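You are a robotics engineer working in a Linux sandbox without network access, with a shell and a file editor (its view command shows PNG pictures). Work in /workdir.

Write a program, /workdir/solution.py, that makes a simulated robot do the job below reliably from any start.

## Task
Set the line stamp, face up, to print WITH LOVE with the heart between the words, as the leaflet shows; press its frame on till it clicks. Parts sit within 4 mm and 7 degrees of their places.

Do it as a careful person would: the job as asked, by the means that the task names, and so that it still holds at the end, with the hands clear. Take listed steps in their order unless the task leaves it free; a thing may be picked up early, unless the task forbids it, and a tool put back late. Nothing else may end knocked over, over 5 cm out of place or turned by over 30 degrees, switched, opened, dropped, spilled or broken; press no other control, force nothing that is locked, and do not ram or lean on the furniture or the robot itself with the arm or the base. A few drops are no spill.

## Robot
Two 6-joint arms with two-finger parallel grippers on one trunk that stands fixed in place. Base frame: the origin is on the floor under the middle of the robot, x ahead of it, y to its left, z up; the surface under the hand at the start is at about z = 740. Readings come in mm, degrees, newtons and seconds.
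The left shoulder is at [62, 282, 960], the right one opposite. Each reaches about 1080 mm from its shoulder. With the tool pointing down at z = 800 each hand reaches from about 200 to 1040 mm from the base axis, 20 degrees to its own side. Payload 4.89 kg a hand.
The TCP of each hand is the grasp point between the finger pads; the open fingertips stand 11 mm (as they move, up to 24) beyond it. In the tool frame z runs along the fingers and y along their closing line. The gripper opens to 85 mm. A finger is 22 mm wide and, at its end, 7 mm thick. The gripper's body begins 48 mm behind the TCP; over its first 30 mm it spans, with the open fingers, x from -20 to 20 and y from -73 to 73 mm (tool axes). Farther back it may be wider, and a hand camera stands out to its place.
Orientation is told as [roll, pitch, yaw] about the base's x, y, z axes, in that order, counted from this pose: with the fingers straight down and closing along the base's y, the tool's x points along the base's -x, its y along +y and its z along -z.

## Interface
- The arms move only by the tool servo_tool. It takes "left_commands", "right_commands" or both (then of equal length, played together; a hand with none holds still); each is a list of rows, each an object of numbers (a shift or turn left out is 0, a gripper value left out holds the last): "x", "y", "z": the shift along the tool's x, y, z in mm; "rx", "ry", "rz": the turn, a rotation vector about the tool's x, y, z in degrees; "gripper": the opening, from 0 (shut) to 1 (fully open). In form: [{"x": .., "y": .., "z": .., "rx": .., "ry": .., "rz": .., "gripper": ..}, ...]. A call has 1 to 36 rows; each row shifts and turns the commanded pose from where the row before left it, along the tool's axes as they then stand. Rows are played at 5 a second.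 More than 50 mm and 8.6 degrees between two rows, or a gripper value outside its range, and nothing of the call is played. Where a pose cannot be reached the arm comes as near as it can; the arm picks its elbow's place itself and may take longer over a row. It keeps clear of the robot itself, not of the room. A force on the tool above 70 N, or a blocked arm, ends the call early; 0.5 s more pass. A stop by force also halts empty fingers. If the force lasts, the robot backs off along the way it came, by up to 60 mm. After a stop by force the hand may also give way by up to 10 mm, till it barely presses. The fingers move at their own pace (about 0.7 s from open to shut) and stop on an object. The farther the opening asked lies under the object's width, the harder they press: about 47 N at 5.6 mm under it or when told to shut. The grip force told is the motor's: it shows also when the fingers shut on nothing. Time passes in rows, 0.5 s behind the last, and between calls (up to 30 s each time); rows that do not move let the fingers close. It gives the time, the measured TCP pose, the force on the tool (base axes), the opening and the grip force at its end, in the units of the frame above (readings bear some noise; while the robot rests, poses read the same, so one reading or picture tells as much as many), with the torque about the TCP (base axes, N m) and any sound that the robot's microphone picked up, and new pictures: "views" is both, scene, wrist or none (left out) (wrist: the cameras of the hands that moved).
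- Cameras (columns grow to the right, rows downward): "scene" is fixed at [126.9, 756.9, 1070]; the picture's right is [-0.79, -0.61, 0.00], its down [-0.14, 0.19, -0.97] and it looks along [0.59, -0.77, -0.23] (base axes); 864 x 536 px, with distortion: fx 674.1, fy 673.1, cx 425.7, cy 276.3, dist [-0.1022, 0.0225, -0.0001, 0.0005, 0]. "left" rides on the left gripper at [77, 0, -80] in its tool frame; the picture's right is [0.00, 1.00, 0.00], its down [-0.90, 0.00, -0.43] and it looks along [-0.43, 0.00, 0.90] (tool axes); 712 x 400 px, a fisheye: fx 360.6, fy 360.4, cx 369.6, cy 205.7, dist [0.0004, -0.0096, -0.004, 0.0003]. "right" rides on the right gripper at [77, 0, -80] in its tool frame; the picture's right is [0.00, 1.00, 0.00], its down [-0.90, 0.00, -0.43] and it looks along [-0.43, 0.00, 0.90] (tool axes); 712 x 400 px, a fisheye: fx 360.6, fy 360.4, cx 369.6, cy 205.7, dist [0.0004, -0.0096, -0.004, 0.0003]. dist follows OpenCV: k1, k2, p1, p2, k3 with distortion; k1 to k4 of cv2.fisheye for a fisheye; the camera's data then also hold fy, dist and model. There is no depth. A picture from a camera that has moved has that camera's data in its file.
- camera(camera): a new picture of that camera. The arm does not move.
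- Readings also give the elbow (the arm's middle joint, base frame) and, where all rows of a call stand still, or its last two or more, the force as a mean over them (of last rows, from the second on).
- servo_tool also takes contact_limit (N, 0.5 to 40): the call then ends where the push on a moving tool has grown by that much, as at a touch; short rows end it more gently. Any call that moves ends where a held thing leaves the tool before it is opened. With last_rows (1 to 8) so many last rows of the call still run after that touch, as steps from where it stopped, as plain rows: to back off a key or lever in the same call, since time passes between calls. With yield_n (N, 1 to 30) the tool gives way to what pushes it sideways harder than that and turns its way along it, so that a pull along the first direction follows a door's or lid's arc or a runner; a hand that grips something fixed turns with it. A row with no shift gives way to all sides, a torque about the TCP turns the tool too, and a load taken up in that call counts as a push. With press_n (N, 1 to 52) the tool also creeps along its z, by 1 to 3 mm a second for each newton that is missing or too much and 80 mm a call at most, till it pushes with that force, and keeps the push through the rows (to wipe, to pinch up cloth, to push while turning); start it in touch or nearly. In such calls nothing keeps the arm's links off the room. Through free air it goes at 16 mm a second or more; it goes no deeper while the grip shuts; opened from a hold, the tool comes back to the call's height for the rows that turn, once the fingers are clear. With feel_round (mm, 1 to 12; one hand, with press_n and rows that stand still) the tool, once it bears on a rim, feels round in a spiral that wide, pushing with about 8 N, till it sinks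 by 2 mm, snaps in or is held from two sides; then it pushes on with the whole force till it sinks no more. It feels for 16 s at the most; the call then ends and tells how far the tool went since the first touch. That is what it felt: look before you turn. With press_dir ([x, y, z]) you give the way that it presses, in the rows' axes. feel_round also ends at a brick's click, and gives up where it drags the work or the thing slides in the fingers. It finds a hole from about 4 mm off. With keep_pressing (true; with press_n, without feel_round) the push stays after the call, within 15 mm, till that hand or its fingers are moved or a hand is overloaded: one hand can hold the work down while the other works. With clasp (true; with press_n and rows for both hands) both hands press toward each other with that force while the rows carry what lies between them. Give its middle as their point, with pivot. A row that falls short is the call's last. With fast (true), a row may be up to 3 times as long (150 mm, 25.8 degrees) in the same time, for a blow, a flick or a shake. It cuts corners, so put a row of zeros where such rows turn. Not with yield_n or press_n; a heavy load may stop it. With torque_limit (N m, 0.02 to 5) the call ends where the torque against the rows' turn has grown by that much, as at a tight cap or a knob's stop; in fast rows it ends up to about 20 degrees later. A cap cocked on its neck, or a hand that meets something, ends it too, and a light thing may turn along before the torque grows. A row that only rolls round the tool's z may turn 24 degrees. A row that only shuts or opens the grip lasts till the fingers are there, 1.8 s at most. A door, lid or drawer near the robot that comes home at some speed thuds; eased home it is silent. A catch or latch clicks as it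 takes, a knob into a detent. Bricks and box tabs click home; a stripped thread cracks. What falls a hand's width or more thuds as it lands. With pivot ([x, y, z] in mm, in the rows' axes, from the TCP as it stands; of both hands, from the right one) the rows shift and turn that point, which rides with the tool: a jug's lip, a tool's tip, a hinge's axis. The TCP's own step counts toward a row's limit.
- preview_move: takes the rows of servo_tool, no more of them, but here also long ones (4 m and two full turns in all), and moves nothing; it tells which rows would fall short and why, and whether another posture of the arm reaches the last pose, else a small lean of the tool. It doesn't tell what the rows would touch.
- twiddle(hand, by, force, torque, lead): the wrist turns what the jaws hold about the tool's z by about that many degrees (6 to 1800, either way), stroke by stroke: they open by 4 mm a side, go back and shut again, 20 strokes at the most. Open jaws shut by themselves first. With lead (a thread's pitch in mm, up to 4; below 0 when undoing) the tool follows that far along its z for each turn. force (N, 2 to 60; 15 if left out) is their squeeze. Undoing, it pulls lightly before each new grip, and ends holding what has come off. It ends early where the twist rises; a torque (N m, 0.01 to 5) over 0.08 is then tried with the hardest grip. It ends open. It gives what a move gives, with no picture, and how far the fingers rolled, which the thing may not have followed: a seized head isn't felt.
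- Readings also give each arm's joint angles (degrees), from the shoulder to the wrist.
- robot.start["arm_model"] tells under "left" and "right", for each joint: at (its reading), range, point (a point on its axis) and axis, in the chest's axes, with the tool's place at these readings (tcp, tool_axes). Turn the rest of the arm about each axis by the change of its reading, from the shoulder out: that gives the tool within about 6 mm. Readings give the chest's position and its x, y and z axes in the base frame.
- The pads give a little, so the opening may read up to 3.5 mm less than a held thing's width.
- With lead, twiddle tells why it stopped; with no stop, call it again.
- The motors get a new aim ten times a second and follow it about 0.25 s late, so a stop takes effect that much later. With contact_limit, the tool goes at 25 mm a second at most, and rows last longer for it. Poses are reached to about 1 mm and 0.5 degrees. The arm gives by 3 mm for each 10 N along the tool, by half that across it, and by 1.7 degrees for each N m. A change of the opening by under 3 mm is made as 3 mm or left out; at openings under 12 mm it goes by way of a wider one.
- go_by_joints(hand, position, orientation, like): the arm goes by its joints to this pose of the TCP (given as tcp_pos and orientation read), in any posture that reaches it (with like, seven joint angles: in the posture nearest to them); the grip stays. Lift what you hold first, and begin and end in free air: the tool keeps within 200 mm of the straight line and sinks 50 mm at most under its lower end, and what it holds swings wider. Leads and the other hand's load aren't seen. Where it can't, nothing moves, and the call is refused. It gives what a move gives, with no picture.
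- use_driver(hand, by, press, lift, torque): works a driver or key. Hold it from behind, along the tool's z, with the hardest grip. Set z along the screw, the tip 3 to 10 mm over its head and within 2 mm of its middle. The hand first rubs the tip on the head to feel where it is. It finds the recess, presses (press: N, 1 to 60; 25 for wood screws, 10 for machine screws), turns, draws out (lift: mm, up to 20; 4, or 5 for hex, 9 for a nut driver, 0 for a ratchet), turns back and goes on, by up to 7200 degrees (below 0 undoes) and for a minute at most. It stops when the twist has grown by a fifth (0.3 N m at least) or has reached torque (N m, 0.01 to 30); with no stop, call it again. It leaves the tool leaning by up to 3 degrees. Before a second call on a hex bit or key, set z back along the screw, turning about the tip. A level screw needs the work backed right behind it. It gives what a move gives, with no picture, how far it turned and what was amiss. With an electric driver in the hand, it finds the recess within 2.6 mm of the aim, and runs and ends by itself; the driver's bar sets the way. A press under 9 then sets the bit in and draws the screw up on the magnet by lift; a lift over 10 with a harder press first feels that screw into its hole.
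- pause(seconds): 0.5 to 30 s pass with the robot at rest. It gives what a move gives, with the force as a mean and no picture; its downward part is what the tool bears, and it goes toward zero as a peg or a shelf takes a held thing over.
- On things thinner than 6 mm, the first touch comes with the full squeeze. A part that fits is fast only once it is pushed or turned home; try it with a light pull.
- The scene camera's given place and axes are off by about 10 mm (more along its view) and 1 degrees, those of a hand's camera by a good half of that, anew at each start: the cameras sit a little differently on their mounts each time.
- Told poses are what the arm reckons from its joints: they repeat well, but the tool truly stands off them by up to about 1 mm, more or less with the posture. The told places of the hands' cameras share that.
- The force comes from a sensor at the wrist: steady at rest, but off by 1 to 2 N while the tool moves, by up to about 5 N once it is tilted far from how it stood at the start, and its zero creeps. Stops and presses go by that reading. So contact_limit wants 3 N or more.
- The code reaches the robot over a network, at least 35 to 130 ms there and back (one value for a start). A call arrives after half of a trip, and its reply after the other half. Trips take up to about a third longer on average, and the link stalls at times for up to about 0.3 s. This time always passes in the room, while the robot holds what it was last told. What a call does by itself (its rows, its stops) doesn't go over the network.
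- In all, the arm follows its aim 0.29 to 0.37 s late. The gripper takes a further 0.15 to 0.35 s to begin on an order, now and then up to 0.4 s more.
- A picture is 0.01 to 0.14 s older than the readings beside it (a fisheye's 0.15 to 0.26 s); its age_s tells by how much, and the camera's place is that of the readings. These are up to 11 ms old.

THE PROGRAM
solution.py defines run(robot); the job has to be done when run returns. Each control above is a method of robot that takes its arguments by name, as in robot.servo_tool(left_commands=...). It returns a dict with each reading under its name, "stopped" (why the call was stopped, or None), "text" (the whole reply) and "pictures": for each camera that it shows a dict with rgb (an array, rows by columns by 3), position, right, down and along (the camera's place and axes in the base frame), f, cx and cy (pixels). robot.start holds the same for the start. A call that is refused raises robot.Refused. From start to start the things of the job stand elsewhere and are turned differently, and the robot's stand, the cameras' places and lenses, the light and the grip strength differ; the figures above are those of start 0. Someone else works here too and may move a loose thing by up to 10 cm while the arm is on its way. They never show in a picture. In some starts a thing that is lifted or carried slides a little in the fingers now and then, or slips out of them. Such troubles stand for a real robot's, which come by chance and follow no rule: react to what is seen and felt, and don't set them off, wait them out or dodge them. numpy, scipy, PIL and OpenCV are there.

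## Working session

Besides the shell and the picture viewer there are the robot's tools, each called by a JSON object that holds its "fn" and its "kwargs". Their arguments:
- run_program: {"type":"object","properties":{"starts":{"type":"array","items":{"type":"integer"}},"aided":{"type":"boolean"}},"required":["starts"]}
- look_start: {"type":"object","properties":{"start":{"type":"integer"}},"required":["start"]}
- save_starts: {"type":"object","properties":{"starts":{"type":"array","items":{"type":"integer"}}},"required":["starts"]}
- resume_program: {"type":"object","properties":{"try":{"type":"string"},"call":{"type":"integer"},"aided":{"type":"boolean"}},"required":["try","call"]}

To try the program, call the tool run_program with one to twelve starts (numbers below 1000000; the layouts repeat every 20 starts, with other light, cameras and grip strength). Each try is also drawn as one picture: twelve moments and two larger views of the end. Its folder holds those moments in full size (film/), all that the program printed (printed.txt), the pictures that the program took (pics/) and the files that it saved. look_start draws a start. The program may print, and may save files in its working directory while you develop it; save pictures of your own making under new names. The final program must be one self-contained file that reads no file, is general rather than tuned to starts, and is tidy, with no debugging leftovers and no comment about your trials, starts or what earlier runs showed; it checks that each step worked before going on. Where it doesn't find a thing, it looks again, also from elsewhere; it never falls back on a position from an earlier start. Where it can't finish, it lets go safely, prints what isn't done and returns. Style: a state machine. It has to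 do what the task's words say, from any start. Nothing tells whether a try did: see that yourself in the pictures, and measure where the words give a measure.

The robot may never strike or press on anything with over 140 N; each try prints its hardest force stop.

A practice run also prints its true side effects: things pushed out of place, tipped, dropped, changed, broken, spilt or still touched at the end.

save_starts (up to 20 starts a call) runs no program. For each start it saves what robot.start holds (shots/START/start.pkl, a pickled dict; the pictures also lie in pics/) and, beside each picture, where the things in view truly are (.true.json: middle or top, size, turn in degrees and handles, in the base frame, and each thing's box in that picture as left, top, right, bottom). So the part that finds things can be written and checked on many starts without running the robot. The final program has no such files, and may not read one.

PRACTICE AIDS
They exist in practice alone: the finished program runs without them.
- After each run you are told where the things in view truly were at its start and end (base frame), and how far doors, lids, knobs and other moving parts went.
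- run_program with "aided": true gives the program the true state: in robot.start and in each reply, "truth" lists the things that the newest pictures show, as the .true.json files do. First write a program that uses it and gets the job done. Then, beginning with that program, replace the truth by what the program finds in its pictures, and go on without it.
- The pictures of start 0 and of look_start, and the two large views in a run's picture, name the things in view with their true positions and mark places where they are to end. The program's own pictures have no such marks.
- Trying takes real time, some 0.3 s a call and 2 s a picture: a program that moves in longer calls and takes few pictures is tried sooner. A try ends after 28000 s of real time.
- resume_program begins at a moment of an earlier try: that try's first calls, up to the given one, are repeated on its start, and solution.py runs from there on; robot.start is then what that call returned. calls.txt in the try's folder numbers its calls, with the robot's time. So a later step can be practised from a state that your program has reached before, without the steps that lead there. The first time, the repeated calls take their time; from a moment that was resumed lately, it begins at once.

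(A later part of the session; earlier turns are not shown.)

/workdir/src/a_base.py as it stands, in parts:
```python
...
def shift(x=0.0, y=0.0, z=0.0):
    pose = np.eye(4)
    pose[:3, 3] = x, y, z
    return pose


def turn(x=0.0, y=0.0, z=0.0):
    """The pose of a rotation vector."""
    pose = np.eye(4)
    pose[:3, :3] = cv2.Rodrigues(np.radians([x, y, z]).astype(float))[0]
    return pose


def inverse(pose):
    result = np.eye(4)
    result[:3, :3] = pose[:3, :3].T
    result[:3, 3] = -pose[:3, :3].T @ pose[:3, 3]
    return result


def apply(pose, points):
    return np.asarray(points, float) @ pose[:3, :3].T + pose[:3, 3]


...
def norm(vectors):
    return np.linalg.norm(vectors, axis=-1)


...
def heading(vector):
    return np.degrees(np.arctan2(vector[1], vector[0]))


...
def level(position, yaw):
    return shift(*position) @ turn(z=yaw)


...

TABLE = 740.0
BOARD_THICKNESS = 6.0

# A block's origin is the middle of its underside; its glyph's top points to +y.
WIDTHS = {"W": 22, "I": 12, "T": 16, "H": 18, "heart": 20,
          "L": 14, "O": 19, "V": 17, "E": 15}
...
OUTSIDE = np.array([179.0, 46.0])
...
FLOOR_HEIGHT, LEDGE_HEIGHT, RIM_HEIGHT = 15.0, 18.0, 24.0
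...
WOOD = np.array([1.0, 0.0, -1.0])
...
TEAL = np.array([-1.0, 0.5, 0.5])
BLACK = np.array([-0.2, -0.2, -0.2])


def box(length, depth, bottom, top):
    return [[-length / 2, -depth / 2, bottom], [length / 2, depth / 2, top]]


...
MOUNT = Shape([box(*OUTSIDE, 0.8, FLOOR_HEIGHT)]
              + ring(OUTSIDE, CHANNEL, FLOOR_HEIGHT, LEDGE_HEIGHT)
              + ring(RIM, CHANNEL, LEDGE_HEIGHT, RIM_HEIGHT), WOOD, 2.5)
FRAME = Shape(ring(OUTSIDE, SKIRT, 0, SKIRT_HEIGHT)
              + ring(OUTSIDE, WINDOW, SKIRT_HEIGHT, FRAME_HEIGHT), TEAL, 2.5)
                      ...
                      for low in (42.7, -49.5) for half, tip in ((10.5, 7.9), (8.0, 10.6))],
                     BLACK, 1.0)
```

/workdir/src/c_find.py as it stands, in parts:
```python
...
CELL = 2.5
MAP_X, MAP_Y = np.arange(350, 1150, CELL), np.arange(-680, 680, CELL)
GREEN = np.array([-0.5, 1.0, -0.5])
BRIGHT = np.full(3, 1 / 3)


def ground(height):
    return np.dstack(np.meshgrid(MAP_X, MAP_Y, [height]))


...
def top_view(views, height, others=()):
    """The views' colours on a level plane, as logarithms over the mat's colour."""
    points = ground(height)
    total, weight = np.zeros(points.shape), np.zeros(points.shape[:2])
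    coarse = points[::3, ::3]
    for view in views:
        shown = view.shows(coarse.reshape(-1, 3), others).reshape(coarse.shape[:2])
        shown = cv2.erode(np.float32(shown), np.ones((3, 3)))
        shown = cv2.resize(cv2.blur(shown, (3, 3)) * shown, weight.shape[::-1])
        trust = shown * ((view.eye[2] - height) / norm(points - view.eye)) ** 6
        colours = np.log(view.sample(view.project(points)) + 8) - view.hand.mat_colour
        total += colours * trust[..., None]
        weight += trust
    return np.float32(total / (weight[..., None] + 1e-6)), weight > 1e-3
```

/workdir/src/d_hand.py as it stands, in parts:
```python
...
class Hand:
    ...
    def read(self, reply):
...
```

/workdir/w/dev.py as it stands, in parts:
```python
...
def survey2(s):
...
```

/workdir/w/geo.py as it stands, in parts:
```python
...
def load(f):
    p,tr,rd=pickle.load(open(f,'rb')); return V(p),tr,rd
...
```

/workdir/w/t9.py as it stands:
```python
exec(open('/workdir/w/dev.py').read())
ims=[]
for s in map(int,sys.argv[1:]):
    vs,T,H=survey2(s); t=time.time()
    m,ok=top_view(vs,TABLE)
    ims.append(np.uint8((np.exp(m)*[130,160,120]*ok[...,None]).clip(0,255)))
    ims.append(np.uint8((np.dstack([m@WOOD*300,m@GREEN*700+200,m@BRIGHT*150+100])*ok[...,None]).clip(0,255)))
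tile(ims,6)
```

View /workdir/w/a.png

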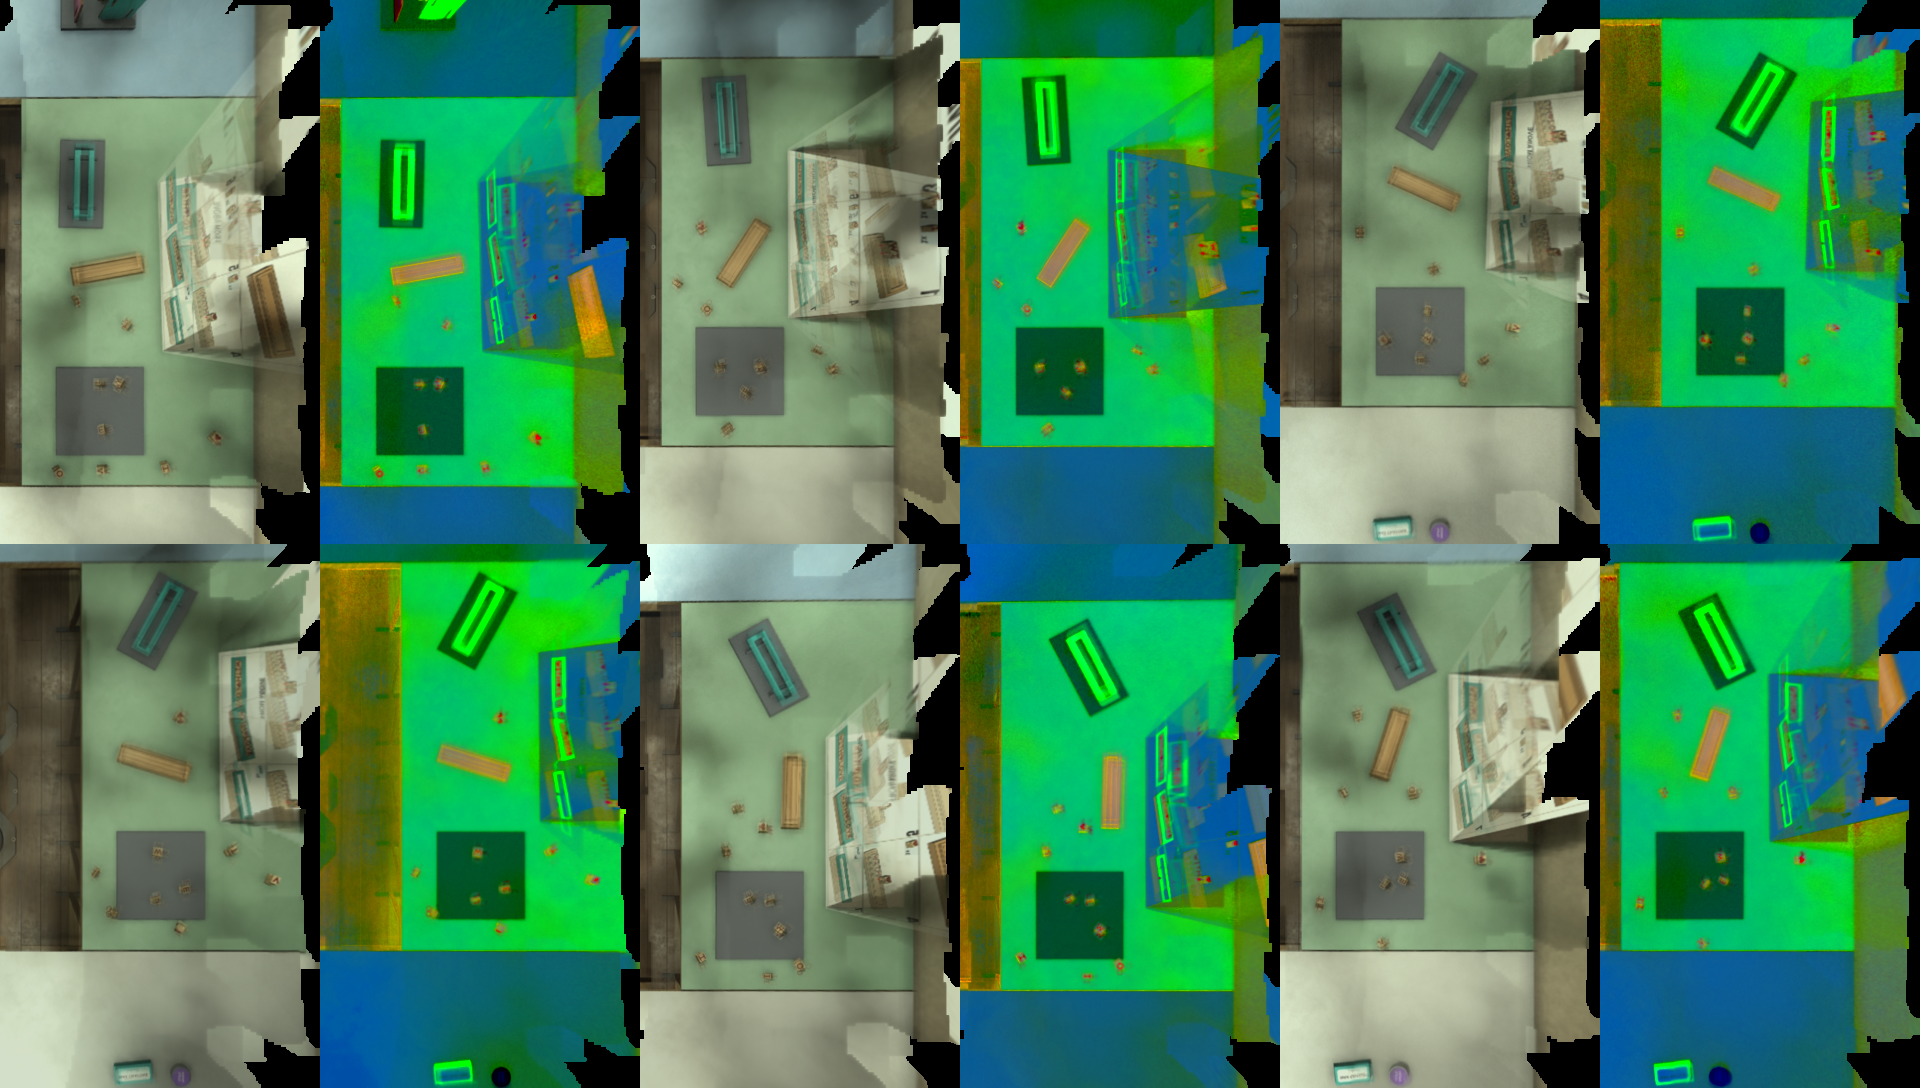

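```bash
cd /workdir; python - <<'EOF'
s=open('src/a_base.py').read()
s=s.replace('''TABLE = 740.0
BOARD_THICKNESS = 6.0
''','''TABLE = 740.0
MAT, BOARD, REST = np.array([580.0, 970.0]), np.array([220.0, 220.0]), np.array([220.0, 110.0])
PLATE_HEIGHT, RAIL_HEIGHT = 6.0, 13.0
LEAFLET_WIDTH, LEAFLET_LENGTH, LEAFLET_LEAN = 420.0, 300.0, 27.0
''')
s=s.replace('''BLACK = np.array([-0.2, -0.2, -0.2])
''','''GREEN = np.array([-0.5, 1.0, -0.5])
BRIGHT = np.full(3, 1 / 3)
''').replace("                     BLACK, 1.0)","                     -0.6 * BRIGHT, 1.0)")
open('src/a_base.py','w').write(s)
s=open('src/c_find.py').read()
s=s.replace('''GREEN = np.array([-0.5, 1.0, -0.5])
BRIGHT = np.full(3, 1 / 3)
''','')
s=s.replace('''    """The views' colours on a level plane, as logarithms over the mat's colour."""''','''    """The views' colours on a level plane, as logarithms over the mat's colour; 0 if unseen."""''')
s=s.replace("    return np.float32(total / (weight[..., None] + 1e-6)), weight > 1e-3\n","    return total / (weight[..., None] + 1e-4)\n")
s+='''

def ramp(values, low, high):
    return np.float32(np.clip((values - low) / (high - low), 0, 1))


def covers(pose, size, points):
    """Which points lie over a level rectangle."""
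    return (abs(apply(inverse(pose), points)[..., :2]) < np.asarray(size) / 2).all(-1)


def find_rectangle(feature, size, height, yaws, least, band=12.0):
    """The pose of the rectangle at whose edge the feature falls off most, or None."""
    reach = int((norm(size) / 2 + 2 * band) / CELL)
    ticks = np.arange(-reach, reach + 1) * CELL
    grid = np.dstack(np.meshgrid(ticks, ticks, [0.0]))
    best, pose = least, None
    for yaw in yaws:
        outside = (abs(apply(turn(z=-yaw), grid)[..., :2]) - np.asarray(size) / 2).max(-1)
        inner, outer = (outside < 0) & (outside > -band), (outside >= 0) & (outside < band)
        kernel = np.float32(inner / inner.sum() - outer / outer.sum())
        scores = cv2.filter2D(feature, -1, kernel, borderType=cv2.BORDER_CONSTANT)
        _, score, _, (column, row) = cv2.minMaxLoc(scores)
        if score > best:
            best, pose = score, level((MAP_X[column], MAP_Y[row], height), yaw)
    if DEBUG: print('%.2f' % best, end=' ')
    return pose


def find_spots(colours, where):
    """Places of small warm patches, the clearest first."""
    warmth = ramp(colours @ WOOD, -0.2, 0.8)
    fine, wide = (cv2.GaussianBlur(warmth, (0, 0), radius / CELL) for radius in (6, 16))
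    standing_out = (fine - wide) * where
    peaks = (standing_out == cv2.dilate(standing_out, np.ones((11, 11)))) & (standing_out > 0.07)
    if DEBUG: print(np.sort(standing_out[peaks])[::-1])
    return ground(TABLE + 15)[peaks][np.argsort(-standing_out[peaks])]


class Bench:
    """The furniture of the job, as poses; what is not found stays None."""

    def __init__(self, views):
        self.leaflet = self.board = self.rest = None
        colours = top_view(views, TABLE)
        green = ramp(colours @ GREEN, -0.13, -0.05) * (colours != 0).any(2)
        self.mat = find_rectangle(green, MAT, TABLE, np.arange(-6, 7), 0.3, 25)
        if self.mat is None:
            return
        bare = (1 - green) * covers(self.mat, MAT - 16, ground(TABLE))
        paper = bare * ramp(colours @ BRIGHT, -0.5, -0.2)
        strip = find_rectangle(paper, (40, LEAFLET_WIDTH), TABLE, np.arange(-20, 21), 0.15, 20)
        if strip is None:
            return
        self.leaflet = strip @ shift(x=-20)
        colours = top_view(views, TABLE + PLATE_HEIGHT, self.screens())
        grey = ramp(colours @ GREEN, -0.05, -0.13) * ramp(colours @ WOOD, 0.35, 0.2) * self.on_mat()
        self.board = find_rectangle(grey, BOARD, TABLE, range(0, 90, 2), 0.5)
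        if self.board is not None:
            grey *= ~covers(self.board, BOARD + 10, ground(TABLE))
            self.rest = find_rectangle(grey, REST, TABLE, range(0, 180, 2), 0.4)

    def on_mat(self):
        return covers(self.mat, MAT - 16, ground(TABLE))

    def screens(self):
        """The leaflet on its stand, and the wall behind the mat."""
        half = LEAFLET_WIDTH / 2 + 6
        return [(self.leaflet @ turn(y=LEAFLET_LEAN), [[[-3, -half, -5], [60, half, LEAFLET_LENGTH + 5]]]),
                (self.leaflet, [[[0, -half, 0], [200, half, 4]], [[100, -half, 0], [200, half, 190]]]),
                (self.mat, [[[MAT[0] / 2, -2000, 0], [2000, 2000, 2000]]])]

    def bodies(self):
        return self.screens() + [(self.board, [box(*BOARD, 0, PLATE_HEIGHT)]),
                                 (self.rest, [box(*REST, 0, PLATE_HEIGHT)])]

    def height_at(self, point):
        plates = (self.board, BOARD), (self.rest, REST)
        return TABLE + PLATE_HEIGHT * any(covers(pose, size, point) for pose, size in plates)

    def find_long_part(self, views, shape):
        """The rough pose of the mount or the frame, or None."""
        colours = top_view(views, TABLE + 18, self.screens())
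        feature = ramp(colours @ shape.tint, 0.15, 0.45) * self.on_mat()
        return find_rectangle(feature, OUTSIDE, TABLE, range(0, 180, 3), 0.4)

    def find_blocks(self, views, mount):
        """Places that may hold a block."""
        fat_mount = mount, [box(*(OUTSIDE + 12), -10, RIM_HEIGHT + 4)]
        return find_spots(top_view(views, TABLE + 15, self.screens() + [fat_mount]), self.on_mat())
'''
open('src/c_find.py','w').write(s)
EOF
cat > w/t14.py <<'EOF'
exec(open('/workdir/w/dev.py').read())
DEBUG=True
for s in map(int,sys.argv[1:]):
    vs,T,H=survey2(s); t=time.time()
    T0={x['name']:x for f in glob.glob(f'/workdir/shots/{s}/pics/*.true.json') for x in (lambda j: j if isinstance(j,list) else j['things'])(json.load(open(f)))}; T={**T0,**T}
    print(s,end=': '); b=Bench(vs); m=b.find_long_part(vs,MOUNT); f=b.find_long_part(vs,FRAME); sp=b.find_blocks(vs,m)
    def err(P,n,per,off=0,dy=0):
        if P is None: return 'NONE'
        if n not in T: return '?'
        return np.r_[(P@shift(x=off))[:2,3]-T[n]['centre'][:2],(heading(P[:3,0])-T[n]['yaw']+dy+per/2)%per-per/2].round().astype(int)
    B=np.array([x['centre'] for k,x in T.items() if 'type block' in k])
    D=norm(sp[:,None,:2]-B[None,:,:2])
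    print('   leaf',err(b.leaflet,'line stamp leaflet',180,96,90),'board',err(b.board,'type board',90),'rest',err(b.rest,'frame rest',180),'mount',err(m,'stamp mount',180),'frame',err(f,'stamp frame',180),'blk',len(B),D.min(0).max().round(),'extra',sp[D.min(1)>15,:2].tolist(),'%.1fs'%(time.time()-t))
EOF
python w/t14.py `seq 0 19`
```

```text
0: 0.60 0.62 0.88 0.85 0.78 0.77 [0.32 0.31 0.3  0.29 0.29 0.28 0.27 0.26 0.24 0.08]
   leaf [5 3 0] board [2 0 0] rest [ 2  0 -1] mount [1 1 1] frame [4 0 0] blk 9 5.0 extra [[1060.0, 187.5]] 4.1s
1: 0.71 0.61 0.93 0.91 0.77 0.78 [0.31 0.3  0.3  0.29 0.29 0.27 0.27 0.24 0.23 0.13 0.12 0.09 0.09]
   leaf [ 3 -7  1] board [2 0 0] rest [ 2 -1  0] mount [ 0  0 -1] frame [ 5 -1  1] blk 9 5.0 extra [[902.5, 232.5], [1017.5, 242.5], [942.5, 240.0], [1020.0, -215.0]] 3.9s
2: 0.72 0.60 0.92 0.89 0.74 0.81 [0.29 0.29 0.28 0.27 0.26 0.25 0.23 0.22 0.21 0.15 0.11 0.1  0.08]
   leaf [7 1 0] board [2 0 0] rest [ 4  0 -1] mount [2 4 1] frame [4 0 1] blk 9 6.0 extra [[1017.5, 152.5], [967.5, -295.0], [1007.5, -295.0], [907.5, 142.5]] 3.8s
3: 0.71 0.61 0.89 0.85 0.79 0.76 [0.33 0.31 0.3  0.28 0.28 0.26 0.25 0.23 0.19 0.11 0.08 0.08]
   leaf [ 5 -1  0] board [ 2 -2  0] rest [0 2 0] mount [3 1 1] frame [2 2 0] blk 9 5.0 extra [[1017.5, 167.5], [987.5, -287.5], [662.5, -20.0]] 4.0s
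4: 0.57 0.62 0.89 0.87 0.87 0.79 [0.32 0.31 0.3  0.29 0.28 0.28 0.27 0.23 0.23 0.21 0.18 0.15 0.15 0.14 0.14 0.14 0.13 0.13 0.12 0.11 0.1  0.09 0.09 0.08 0.07]
   leaf [ 202 -204   -3] board [0 1 0] rest [4 2 0] mount [0 0 1] frame [4 0 0] blk 9 5.0 extra [[1037.5, 40.0], [970.0, 127.5], [882.5, 17.5], [907.5, -40.0], [875.0, -165.0], [837.5, 90.0], [842.5, 127.5], [880.0, -2.5], [845.0, 157.5], [877.5, -207.5], [900.0, -107.5], [982.5, -140.0], [902.5, -140.0], [950.0, 185.0], [932.5, 65.0], [907.5, -187.5]] 3.9s
5: 0.74 0.62 0.91 0.89 0.74 0.83 [0.32 0.31 0.3  0.29 0.28 0.28 0.28 0.27 0.25 0.11 0.1  0.1  0.07]
   leaf [4 0 1] board [2 0 0] rest [0 0 0] mount [ 1  0 -2] frame [ 2 -2 -1] blk 9 5.0 extra [[877.5, 105.0], [1017.5, -572.5], [1015.0, 107.5], [952.5, -340.0]] 4.2s
6: 0.68 0.52 0.94 0.89 0.81 0.88 [0.35 0.3  0.3  0.29 0.27 0.27 0.26 0.26 0.25 0.12 0.11 0.08 0.08]
   leaf [ 2 -4  2] board [ 2 -2  0] rest [ 4 -1  1] mount [0 2 1] frame [ 4 -1 -1] blk 9 8.0 extra [[962.5, 202.5], [965.0, -245.0], [840.0, 200.0], [930.0, -242.5]] 4.5s
7: 0.51 0.74 0.89 0.85 0.62 0.75 [0.32 0.31 0.31 0.29 0.27 0.27 0.26 0.24 0.24 0.08]
   leaf [ 5 -1  0] board [2 0 0] rest [0 1 0] mount [ 0  2 -1] frame [ 2 -2  1] blk 9 6.0 extra [[1060.0, 105.0]] 4.4s
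8: 0.71 0.64 0.92 0.89 0.73 0.80 [0.34 0.3  0.29 0.28 0.27 0.27 0.25 0.23 0.22 0.12 0.11 0.11 0.09 0.09 0.09 0.09]
   leaf [2 0 0] board [2 0 0] rest [-2  2  0] mount [-2  4  0] frame [ 1  2 -1] blk 9 6.0 extra [[962.5, 75.0], [965.0, -375.0], [965.0, -620.0], [965.0, -432.5], [965.0, -517.5], [965.0, -495.0], [965.0, -585.0]] 4.4s
9: 0.57 0.65 0.92 0.83 0.83 0.76 [0.34 0.34 0.32 0.3  0.3  0.27 0.26 0.25 0.25 0.09 0.08]
   leaf [8 0 0] board [2 0 0] rest [ 4  0 -1] mount [3 3 0] frame [4 0 1] blk 9 10.0 extra [[1080.0, 97.5], [1055.0, 97.5]] 4.6s
10: 0.72 0.66 0.92 0.89 0.88 0.89 [0.34 0.32 0.31 0.3  0.28 0.28 0.27 0.27 0.24 0.14 0.1  0.09]
   leaf [ 3 -2 -1] board [ 3  0 -1] rest [ 4 -1 -1] mount [ 4  0 -1] frame [ 4 -1 -1] blk 9 6.0 extra [[1070.0, -335.0], [1070.0, 115.0], [1070.0, -572.5]] 5.1s
11: 0.75 0.42 0.93 0.87 0.86 0.89 [0.32 0.32 0.31 0.3  0.29 0.28 0.27 0.25 0.25 0.13 0.11 0.08 0.08]
   leaf [-4  1  0] board [2 0 0] rest [3 0 0] mount [1 0 0] frame [ 3 -2  1] blk 9 5.0 extra [[937.5, -320.0], [965.0, -515.0], [607.5, -522.5], [932.5, -520.0]] 4.8s
12: 0.68 0.69 0.94 0.88 0.83 0.89 [0.31 0.3  0.29 0.28 0.27 0.25 0.23 0.23 0.21 0.12 0.12 0.1 ]
   leaf [ 2 -4 -2] board [2 0 0] rest [ 2 -1  0] mount [ 2 -2 -1] frame [ 2 -1  1] blk 9 5.0 extra [[1045.0, 227.5], [1082.5, 227.5], [992.5, 225.0]] 5.1s
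13: 0.68 0.61 0.93 0.86 0.87 0.89 [0.32 0.3  0.29 0.29 0.28 0.28 0.27 0.24 0.24 0.08]
   leaf [ 2 -4 -2] board [2 0 0] rest [2 0 0] mount [2 0 0] frame [ 5 -3  0] blk 9 6.0 extra [[1070.0, 10.0]] 5.0s
14: 0.72 0.62 0.91 0.89 0.82 0.87 [0.34 0.3  0.29 0.29 0.27 0.26 0.26 0.25 0.24 0.1  0.1  0.1  0.07 0.07]
   leaf [2 5 0] board [2 0 0] rest [ 2 -2  0] mount [3 0 1] frame [ 4 -2 -1] blk 9 5.0 extra [[1020.0, 205.0], [1017.5, -272.5], [897.5, -265.0], [1020.0, 277.5], [1020.0, 245.0]] 4.7s
15: 0.76 0.39 0.91 0.91 0.85 0.90 [0.32 0.31 0.29 0.29 0.28 0.27 0.27 0.27 0.26 0.11 0.11 0.11 0.1  0.08 0.08]
   leaf [-7  1  1] board [ 2  0 -1] rest [ 4 -2  0] mount [ 4  0 -1] frame [ 4 -2  0] blk 9 4.0 extra [[867.5, -310.0], [907.5, -312.5], [947.5, -310.0], [967.5, 120.0], [927.5, 132.5], [787.5, 125.0]] 4.4s
16: 0.55 0.61 0.93 0.81 0.84 0.85 [0.32 0.31 0.3  0.29 0.29 0.28 0.27 0.24 0.23 0.17 0.12 0.12 0.11 0.1  0.1  0.1  0.09 0.09 0.08 0.08 0.08 0.08]
   leaf [ 5 -4  0] board [5 0 0] rest [ 3 -2 -1] mount [3 0 1] frame [ 3 -2  1] blk 9 11.0 extra [[540.0, 320.0], [542.5, 287.5], [542.5, 217.5], [542.5, 250.0], [542.5, 165.0], [545.0, 37.5], [545.0, 80.0], [547.5, -92.5], [547.5, -62.5], [547.5, -122.5], [545.0, 120.0], [547.5, 0.0], [1067.5, 22.5]] 5.0s
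17: 0.70 0.68 0.90 0.84 0.87 0.87 [0.32 0.3  0.3  0.29 0.29 0.29 0.27 0.27 0.24 0.14 0.09 0.09 0.08 0.08 0.08 0.08 0.08 0.07]
   leaf [ 4 -2 -1] board [2 0 1] rest [2 0 0] mount [4 0 0] frame [4 0 1] blk 9 5.0 extra [[1070.0, 117.5], [1070.0, -335.0], [1027.5, 112.5], [1070.0, 357.5], [1070.0, 237.5], [1070.0, 207.5], [1070.0, 285.0], [1070.0, 325.0], [1070.0, 185.0]] 5.0s
18: 0.70 0.53 0.91 0.89 0.85 0.88 [0.32 0.3  0.3  0.3  0.29 0.27 0.26 0.25 0.25 0.12]
   leaf [2 4 1] board [4 1 0] rest [3 1 0] mount [ 3  0 -1] frame [ 3 -2  1] blk 9 4.0 extra [[962.5, -250.0]] 5.0s
19: 0.69 0.50 0.89 0.87 0.85 0.88 [0.33 0.3  0.29 0.29 0.27 0.27 0.27 0.25 0.22 0.09 0.09 0.07]
   leaf [-1  1  0] board [2 0 0] rest [ 2 -2  1] mount [4 0 1] frame [ 2 -2  0] blk 9 6.0 extra [[965.0, 137.5], [955.0, -310.0], [927.5, -310.0]] 5.1s
```

```bash
cd /workdir; python w/t9.py 4 7 16
```

```text
Traceback (most recent call last):
  File "/workdir/w/t9.py", line 5, in <module>
    m,ok=top_view(vs,TABLE)
    ^^^^
ValueError: too many values to unpack (expected 2)
```

View /workdir/w/a.png

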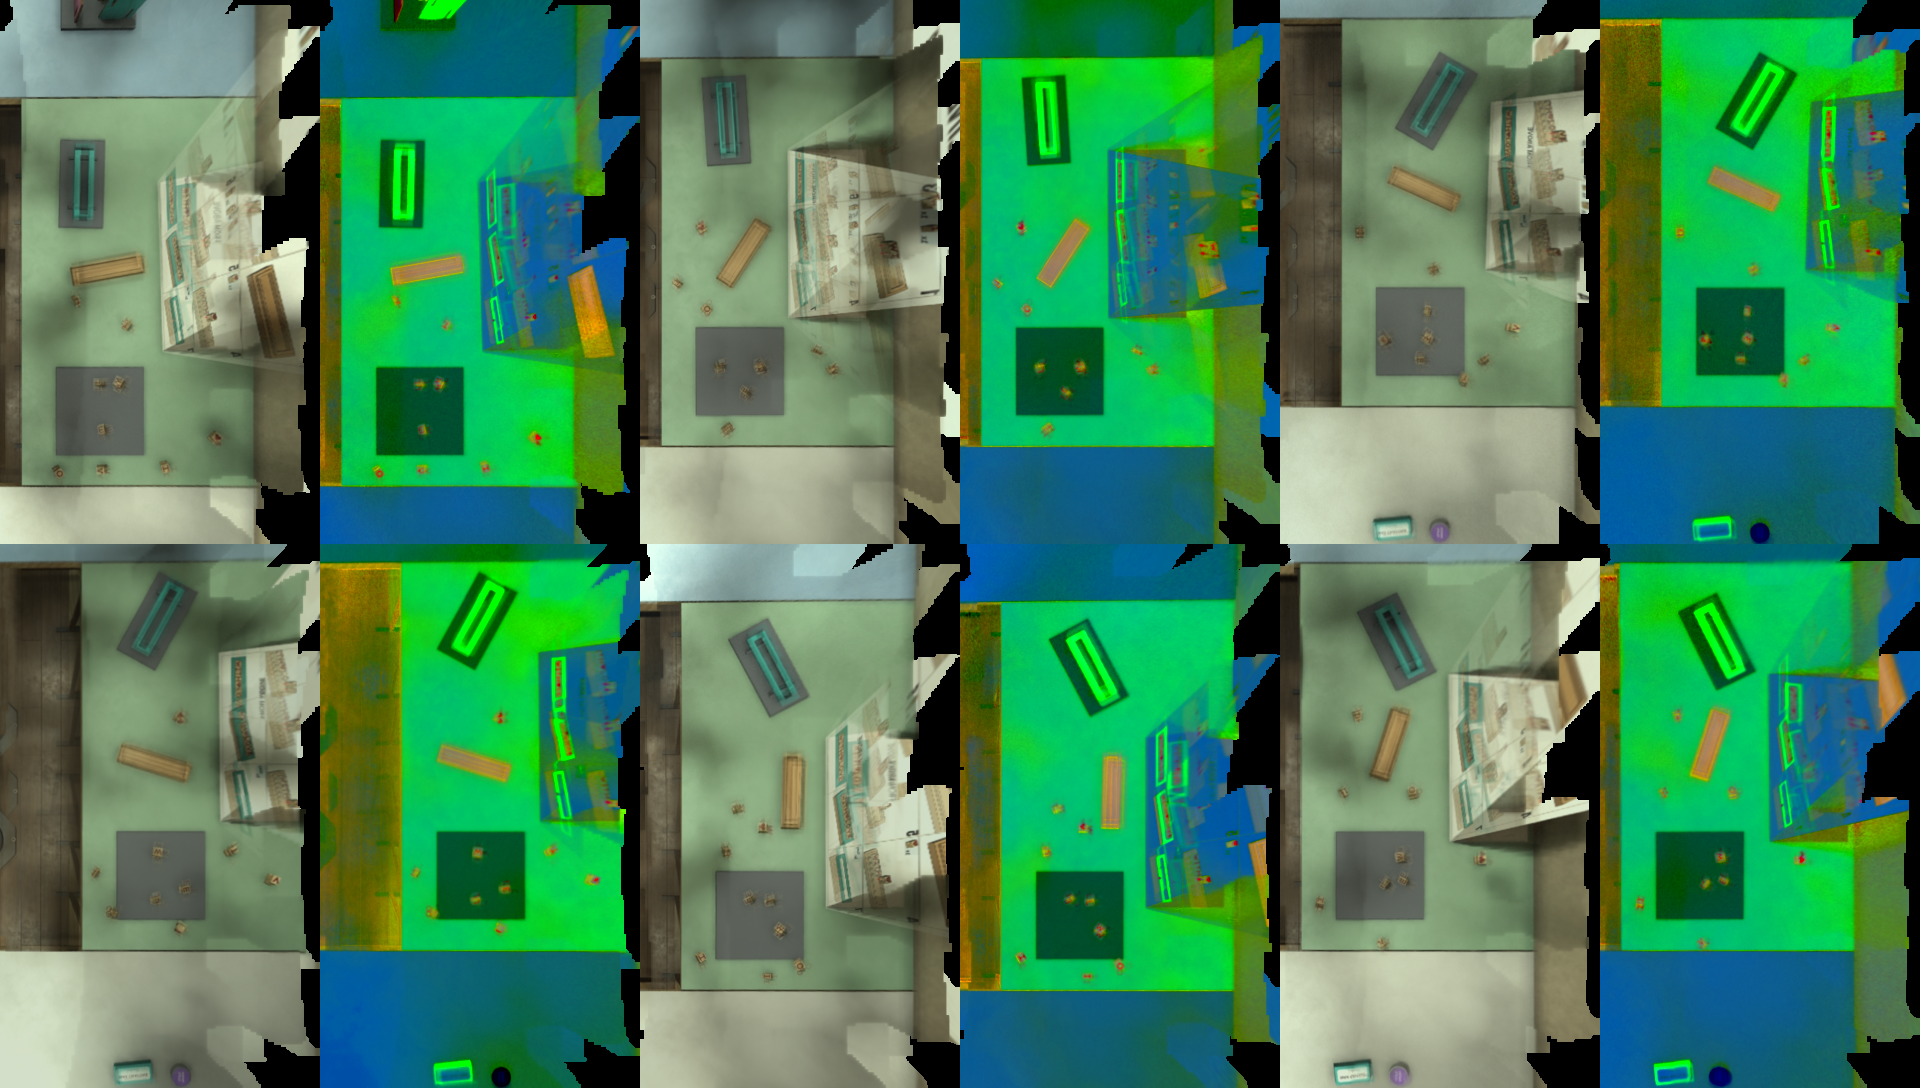

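```bash
cd /workdir; python - <<'EOF'
s=open('src/c_find.py').read()
old=s[s.index("def find_rectangle("):s.index("def find_spots(")]
new='''def find_rectangle(feature, size, yaws, least, band=12.0, near_half=False):
    """The pose of the rectangle at whose edge the feature falls off most, or None."""
    reach = int((norm(size) / 2 + 2 * band) / CELL)
    ticks = np.arange(-reach, reach + 1) * CELL
    grid = np.dstack(np.meshgrid(ticks, ticks, [0.0]))
    best, pose = least, None
    for yaw in yaws:
        local = apply(turn(z=-yaw), grid)[..., :2]
        outside = (abs(local) - np.asarray(size) / 2).max(-1)
        used = (abs(outside) < band) & (local[..., 0] < (0 if near_half else np.inf))
        inner, outer = used & (outside < 0), used & (outside >= 0)
        kernel = np.float32(inner / inner.sum() - outer / outer.sum())
        scores = cv2.filter2D(feature, -1, kernel, borderType=cv2.BORDER_CONSTANT)
        _, score, _, (column, row) = cv2.minMaxLoc(scores)
        if score > best:
            best, pose = score, level((MAP_X[column], MAP_Y[row], TABLE), yaw)
    if DEBUG: print('%.2f' % best, end=' ')
    return pose


'''
s=s.replace(old,new)
s=s.replace("MAT, TABLE, np.arange(-6, 7), 0.3, 25)","MAT, range(-6, 7), 0.4, 25, near_half=True)")
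s=s.replace("(40, LEAFLET_WIDTH), TABLE, np.arange(-20, 21), 0.15, 20)","(80, LEAFLET_WIDTH), range(-20, 21), 0.3, 15, near_half=True)").replace("shift(x=-20)","shift(x=-40)")
s=s.replace("BOARD, TABLE, range","BOARD, range").replace("REST, TABLE, range","REST, range").replace("OUTSIDE, TABLE, range","OUTSIDE, range")
s=s.replace("half = LEAFLET_WIDTH / 2 + 6","half = LEAFLET_WIDTH / 2 + 8")
open('src/c_find.py','w').write(s)
EOF
python w/t14.py `seq 0 19` | sed 's/extra.*\]\]//'
```

```text
0: 0.80 0.84 0.88 0.85 0.78 0.77 [0.32 0.31 0.3  0.29 0.29 0.28 0.27 0.26 0.24 0.08]
   leaf [8 1 0] board [2 0 0] rest [ 2  0 -1] mount [1 1 1] frame [4 0 0] blk 9 5.0  4.6s
1: 0.91 0.86 0.93 0.91 0.77 0.78 [0.31 0.3  0.3  0.29 0.29 0.27 0.27 0.24 0.23 0.13 0.12 0.09 0.07]
   leaf [ 4 -8  0] board [2 0 0] rest [ 2 -1  0] mount [ 0  0 -1] frame [ 5 -1  1] blk 9 5.0  4.3s
2: 0.93 0.87 0.92 0.89 0.74 0.81 [0.29 0.29 0.28 0.27 0.26 0.25 0.23 0.22 0.21 0.11 0.07]
   leaf [7 0 0] board [2 0 0] rest [ 4  0 -1] mount [2 4 1] frame [4 0 1] blk 9 6.0  4.3s
3: 0.94 0.88 0.89 0.85 0.79 0.76 [0.33 0.31 0.3  0.28 0.28 0.26 0.25 0.23 0.19 0.1  0.08 0.08]
   leaf [5 0 0] board [ 2 -2  0] rest [0 2 0] mount [3 1 1] frame [2 2 0] blk 9 5.0  4.2s
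4: 0.74 0.82 0.89 0.87 0.87 0.79 [0.32 0.31 0.3  0.29 0.28 0.28 0.27 0.23 0.23 0.09 0.09]
   leaf [ 4 -7  0] board [0 1 0] rest [4 2 0] mount [0 0 1] frame [4 0 0] blk 9 5.0  4.4s
5: 0.93 0.88 0.91 0.89 0.74 0.83 [0.32 0.31 0.3  0.29 0.28 0.28 0.28 0.27 0.25 0.1  0.1  0.07]
   leaf [7 0 0] board [2 0 0] rest [0 0 0] mount [ 1  0 -2] frame [ 2 -2 -1] blk 9 5.0  4.5s
6: 0.94 0.83 0.94 0.89 0.81 0.88 [0.35 0.3  0.3  0.29 0.27 0.27 0.26 0.26 0.25 0.11 0.11 0.08]
   leaf [ 4 -4  1] board [ 2 -2  0] rest [ 4 -1  1] mount [0 2 1] frame [ 4 -1 -1] blk 9 8.0  4.5s
7: 0.71 0.89 0.89 0.85 0.62 0.75 [0.32 0.31 0.31 0.29 0.27 0.27 0.26 0.24 0.24 0.08]
   leaf [8 1 0] board [2 0 0] rest [0 1 0] mount [ 0  2 -1] frame [ 2 -2  1] blk 9 6.0  4.4s
8: 0.91 0.88 0.92 0.89 0.73 0.80 [0.34 0.3  0.29 0.28 0.27 0.27 0.25 0.23 0.22 0.11 0.11 0.09 0.09 0.09 0.09 0.08]
   leaf [4 0 0] board [2 0 0] rest [-2  2  0] mount [-2  4  0] frame [ 1  2 -1] blk 9 6.0  4.4s
9: 0.74 0.86 0.92 0.83 0.83 0.76 [0.34 0.34 0.32 0.3  0.3  0.27 0.26 0.25 0.25]
   leaf [8 0 1] board [2 0 0] rest [ 4  0 -1] mount [3 3 0] frame [4 0 1] blk 9 10.0 extra [] 4.6s
10: 0.95 0.89 0.92 0.89 0.88 0.89 [0.34 0.32 0.31 0.3  0.28 0.28 0.27 0.27 0.24 0.11 0.1  0.09]
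   leaf [ 6 -2 -1] board [ 3  0 -1] rest [ 4 -1 -1] mount [ 4  0 -1] frame [ 4 -1 -1] blk 9 6.0  4.8s
11: 0.95 0.86 0.93 0.87 0.86 0.89 [0.32 0.32 0.31 0.3  0.29 0.28 0.27 0.26 0.25 0.14 0.11 0.08 0.08]
   leaf [4 1 0] board [2 0 0] rest [3 0 0] mount [1 0 0] frame [ 3 -2  1] blk 9 5.0  5.0s
12: 0.81 0.79 0.94 0.88 0.83 0.89 [0.31 0.3  0.29 0.28 0.27 0.25 0.23 0.23 0.21 0.11 0.1  0.1 ]
   leaf [ 6 -5  0] board [2 0 0] rest [ 2 -1  0] mount [ 2 -2 -1] frame [ 2 -1  1] blk 9 5.0  5.1s
13: 0.94 0.77 0.93 0.86 0.87 0.89 [0.32 0.3  0.29 0.29 0.28 0.28 0.27 0.24 0.24 0.09]
   leaf [ 7 -2  0] board [2 0 0] rest [2 0 0] mount [2 0 0] frame [ 5 -3  0] blk 9 6.0  5.0s
14: 0.93 0.88 0.91 0.89 0.82 0.87 [0.34 0.3  0.29 0.29 0.27 0.26 0.26 0.25 0.24 0.1  0.09 0.07 0.07]
   leaf [4 5 0] board [2 0 0] rest [ 2 -2  0] mount [3 0 1] frame [ 4 -2 -1] blk 9 5.0  4.9s
15: 0.95 0.89 0.91 0.91 0.85 0.90 [0.32 0.31 0.29 0.29 0.28 0.27 0.27 0.27 0.26 0.11 0.09 0.09 0.09 0.07]
   leaf [ 3 -1  0] board [ 2  0 -1] rest [ 4 -2  0] mount [ 4  0 -1] frame [ 4 -2  0] blk 9 4.0  5.0s
16: 0.74 0.78 0.93 0.81 0.84 0.85 [0.32 0.31 0.3  0.29 0.29 0.28 0.27 0.24 0.23 0.15 0.08]
   leaf [ 8 -4  0] board [5 0 0] rest [ 3 -2 -1] mount [3 0 1] frame [ 3 -2  1] blk 9 11.0  5.0s
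17: 0.92 0.85 0.90 0.84 0.87 0.87 [0.32 0.3  0.3  0.29 0.29 0.29 0.27 0.27 0.24 0.12 0.09 0.08 0.08 0.08 0.08 0.08 0.07]
   leaf [6 1 0] board [2 0 1] rest [2 0 0] mount [4 0 0] frame [4 0 1] blk 9 5.0  5.1s
18: 0.95 0.84 0.91 0.89 0.85 0.88 [0.32 0.3  0.3  0.3  0.29 0.27 0.26 0.25 0.25 0.08 0.08]
   leaf [4 1 0] board [4 1 0] rest [3 1 0] mount [ 3  0 -1] frame [ 3 -2  1] blk 9 4.0  4.9s
19: 0.94 0.88 0.89 0.87 0.85 0.88 [0.33 0.3  0.29 0.29 0.27 0.27 0.27 0.25 0.22 0.09 0.07 0.07]
   leaf [4 3 0] board [2 0 0] rest [ 2 -2  1] mount [4 0 1] frame [ 2 -2  0] blk 9 6.0  5.1s
```

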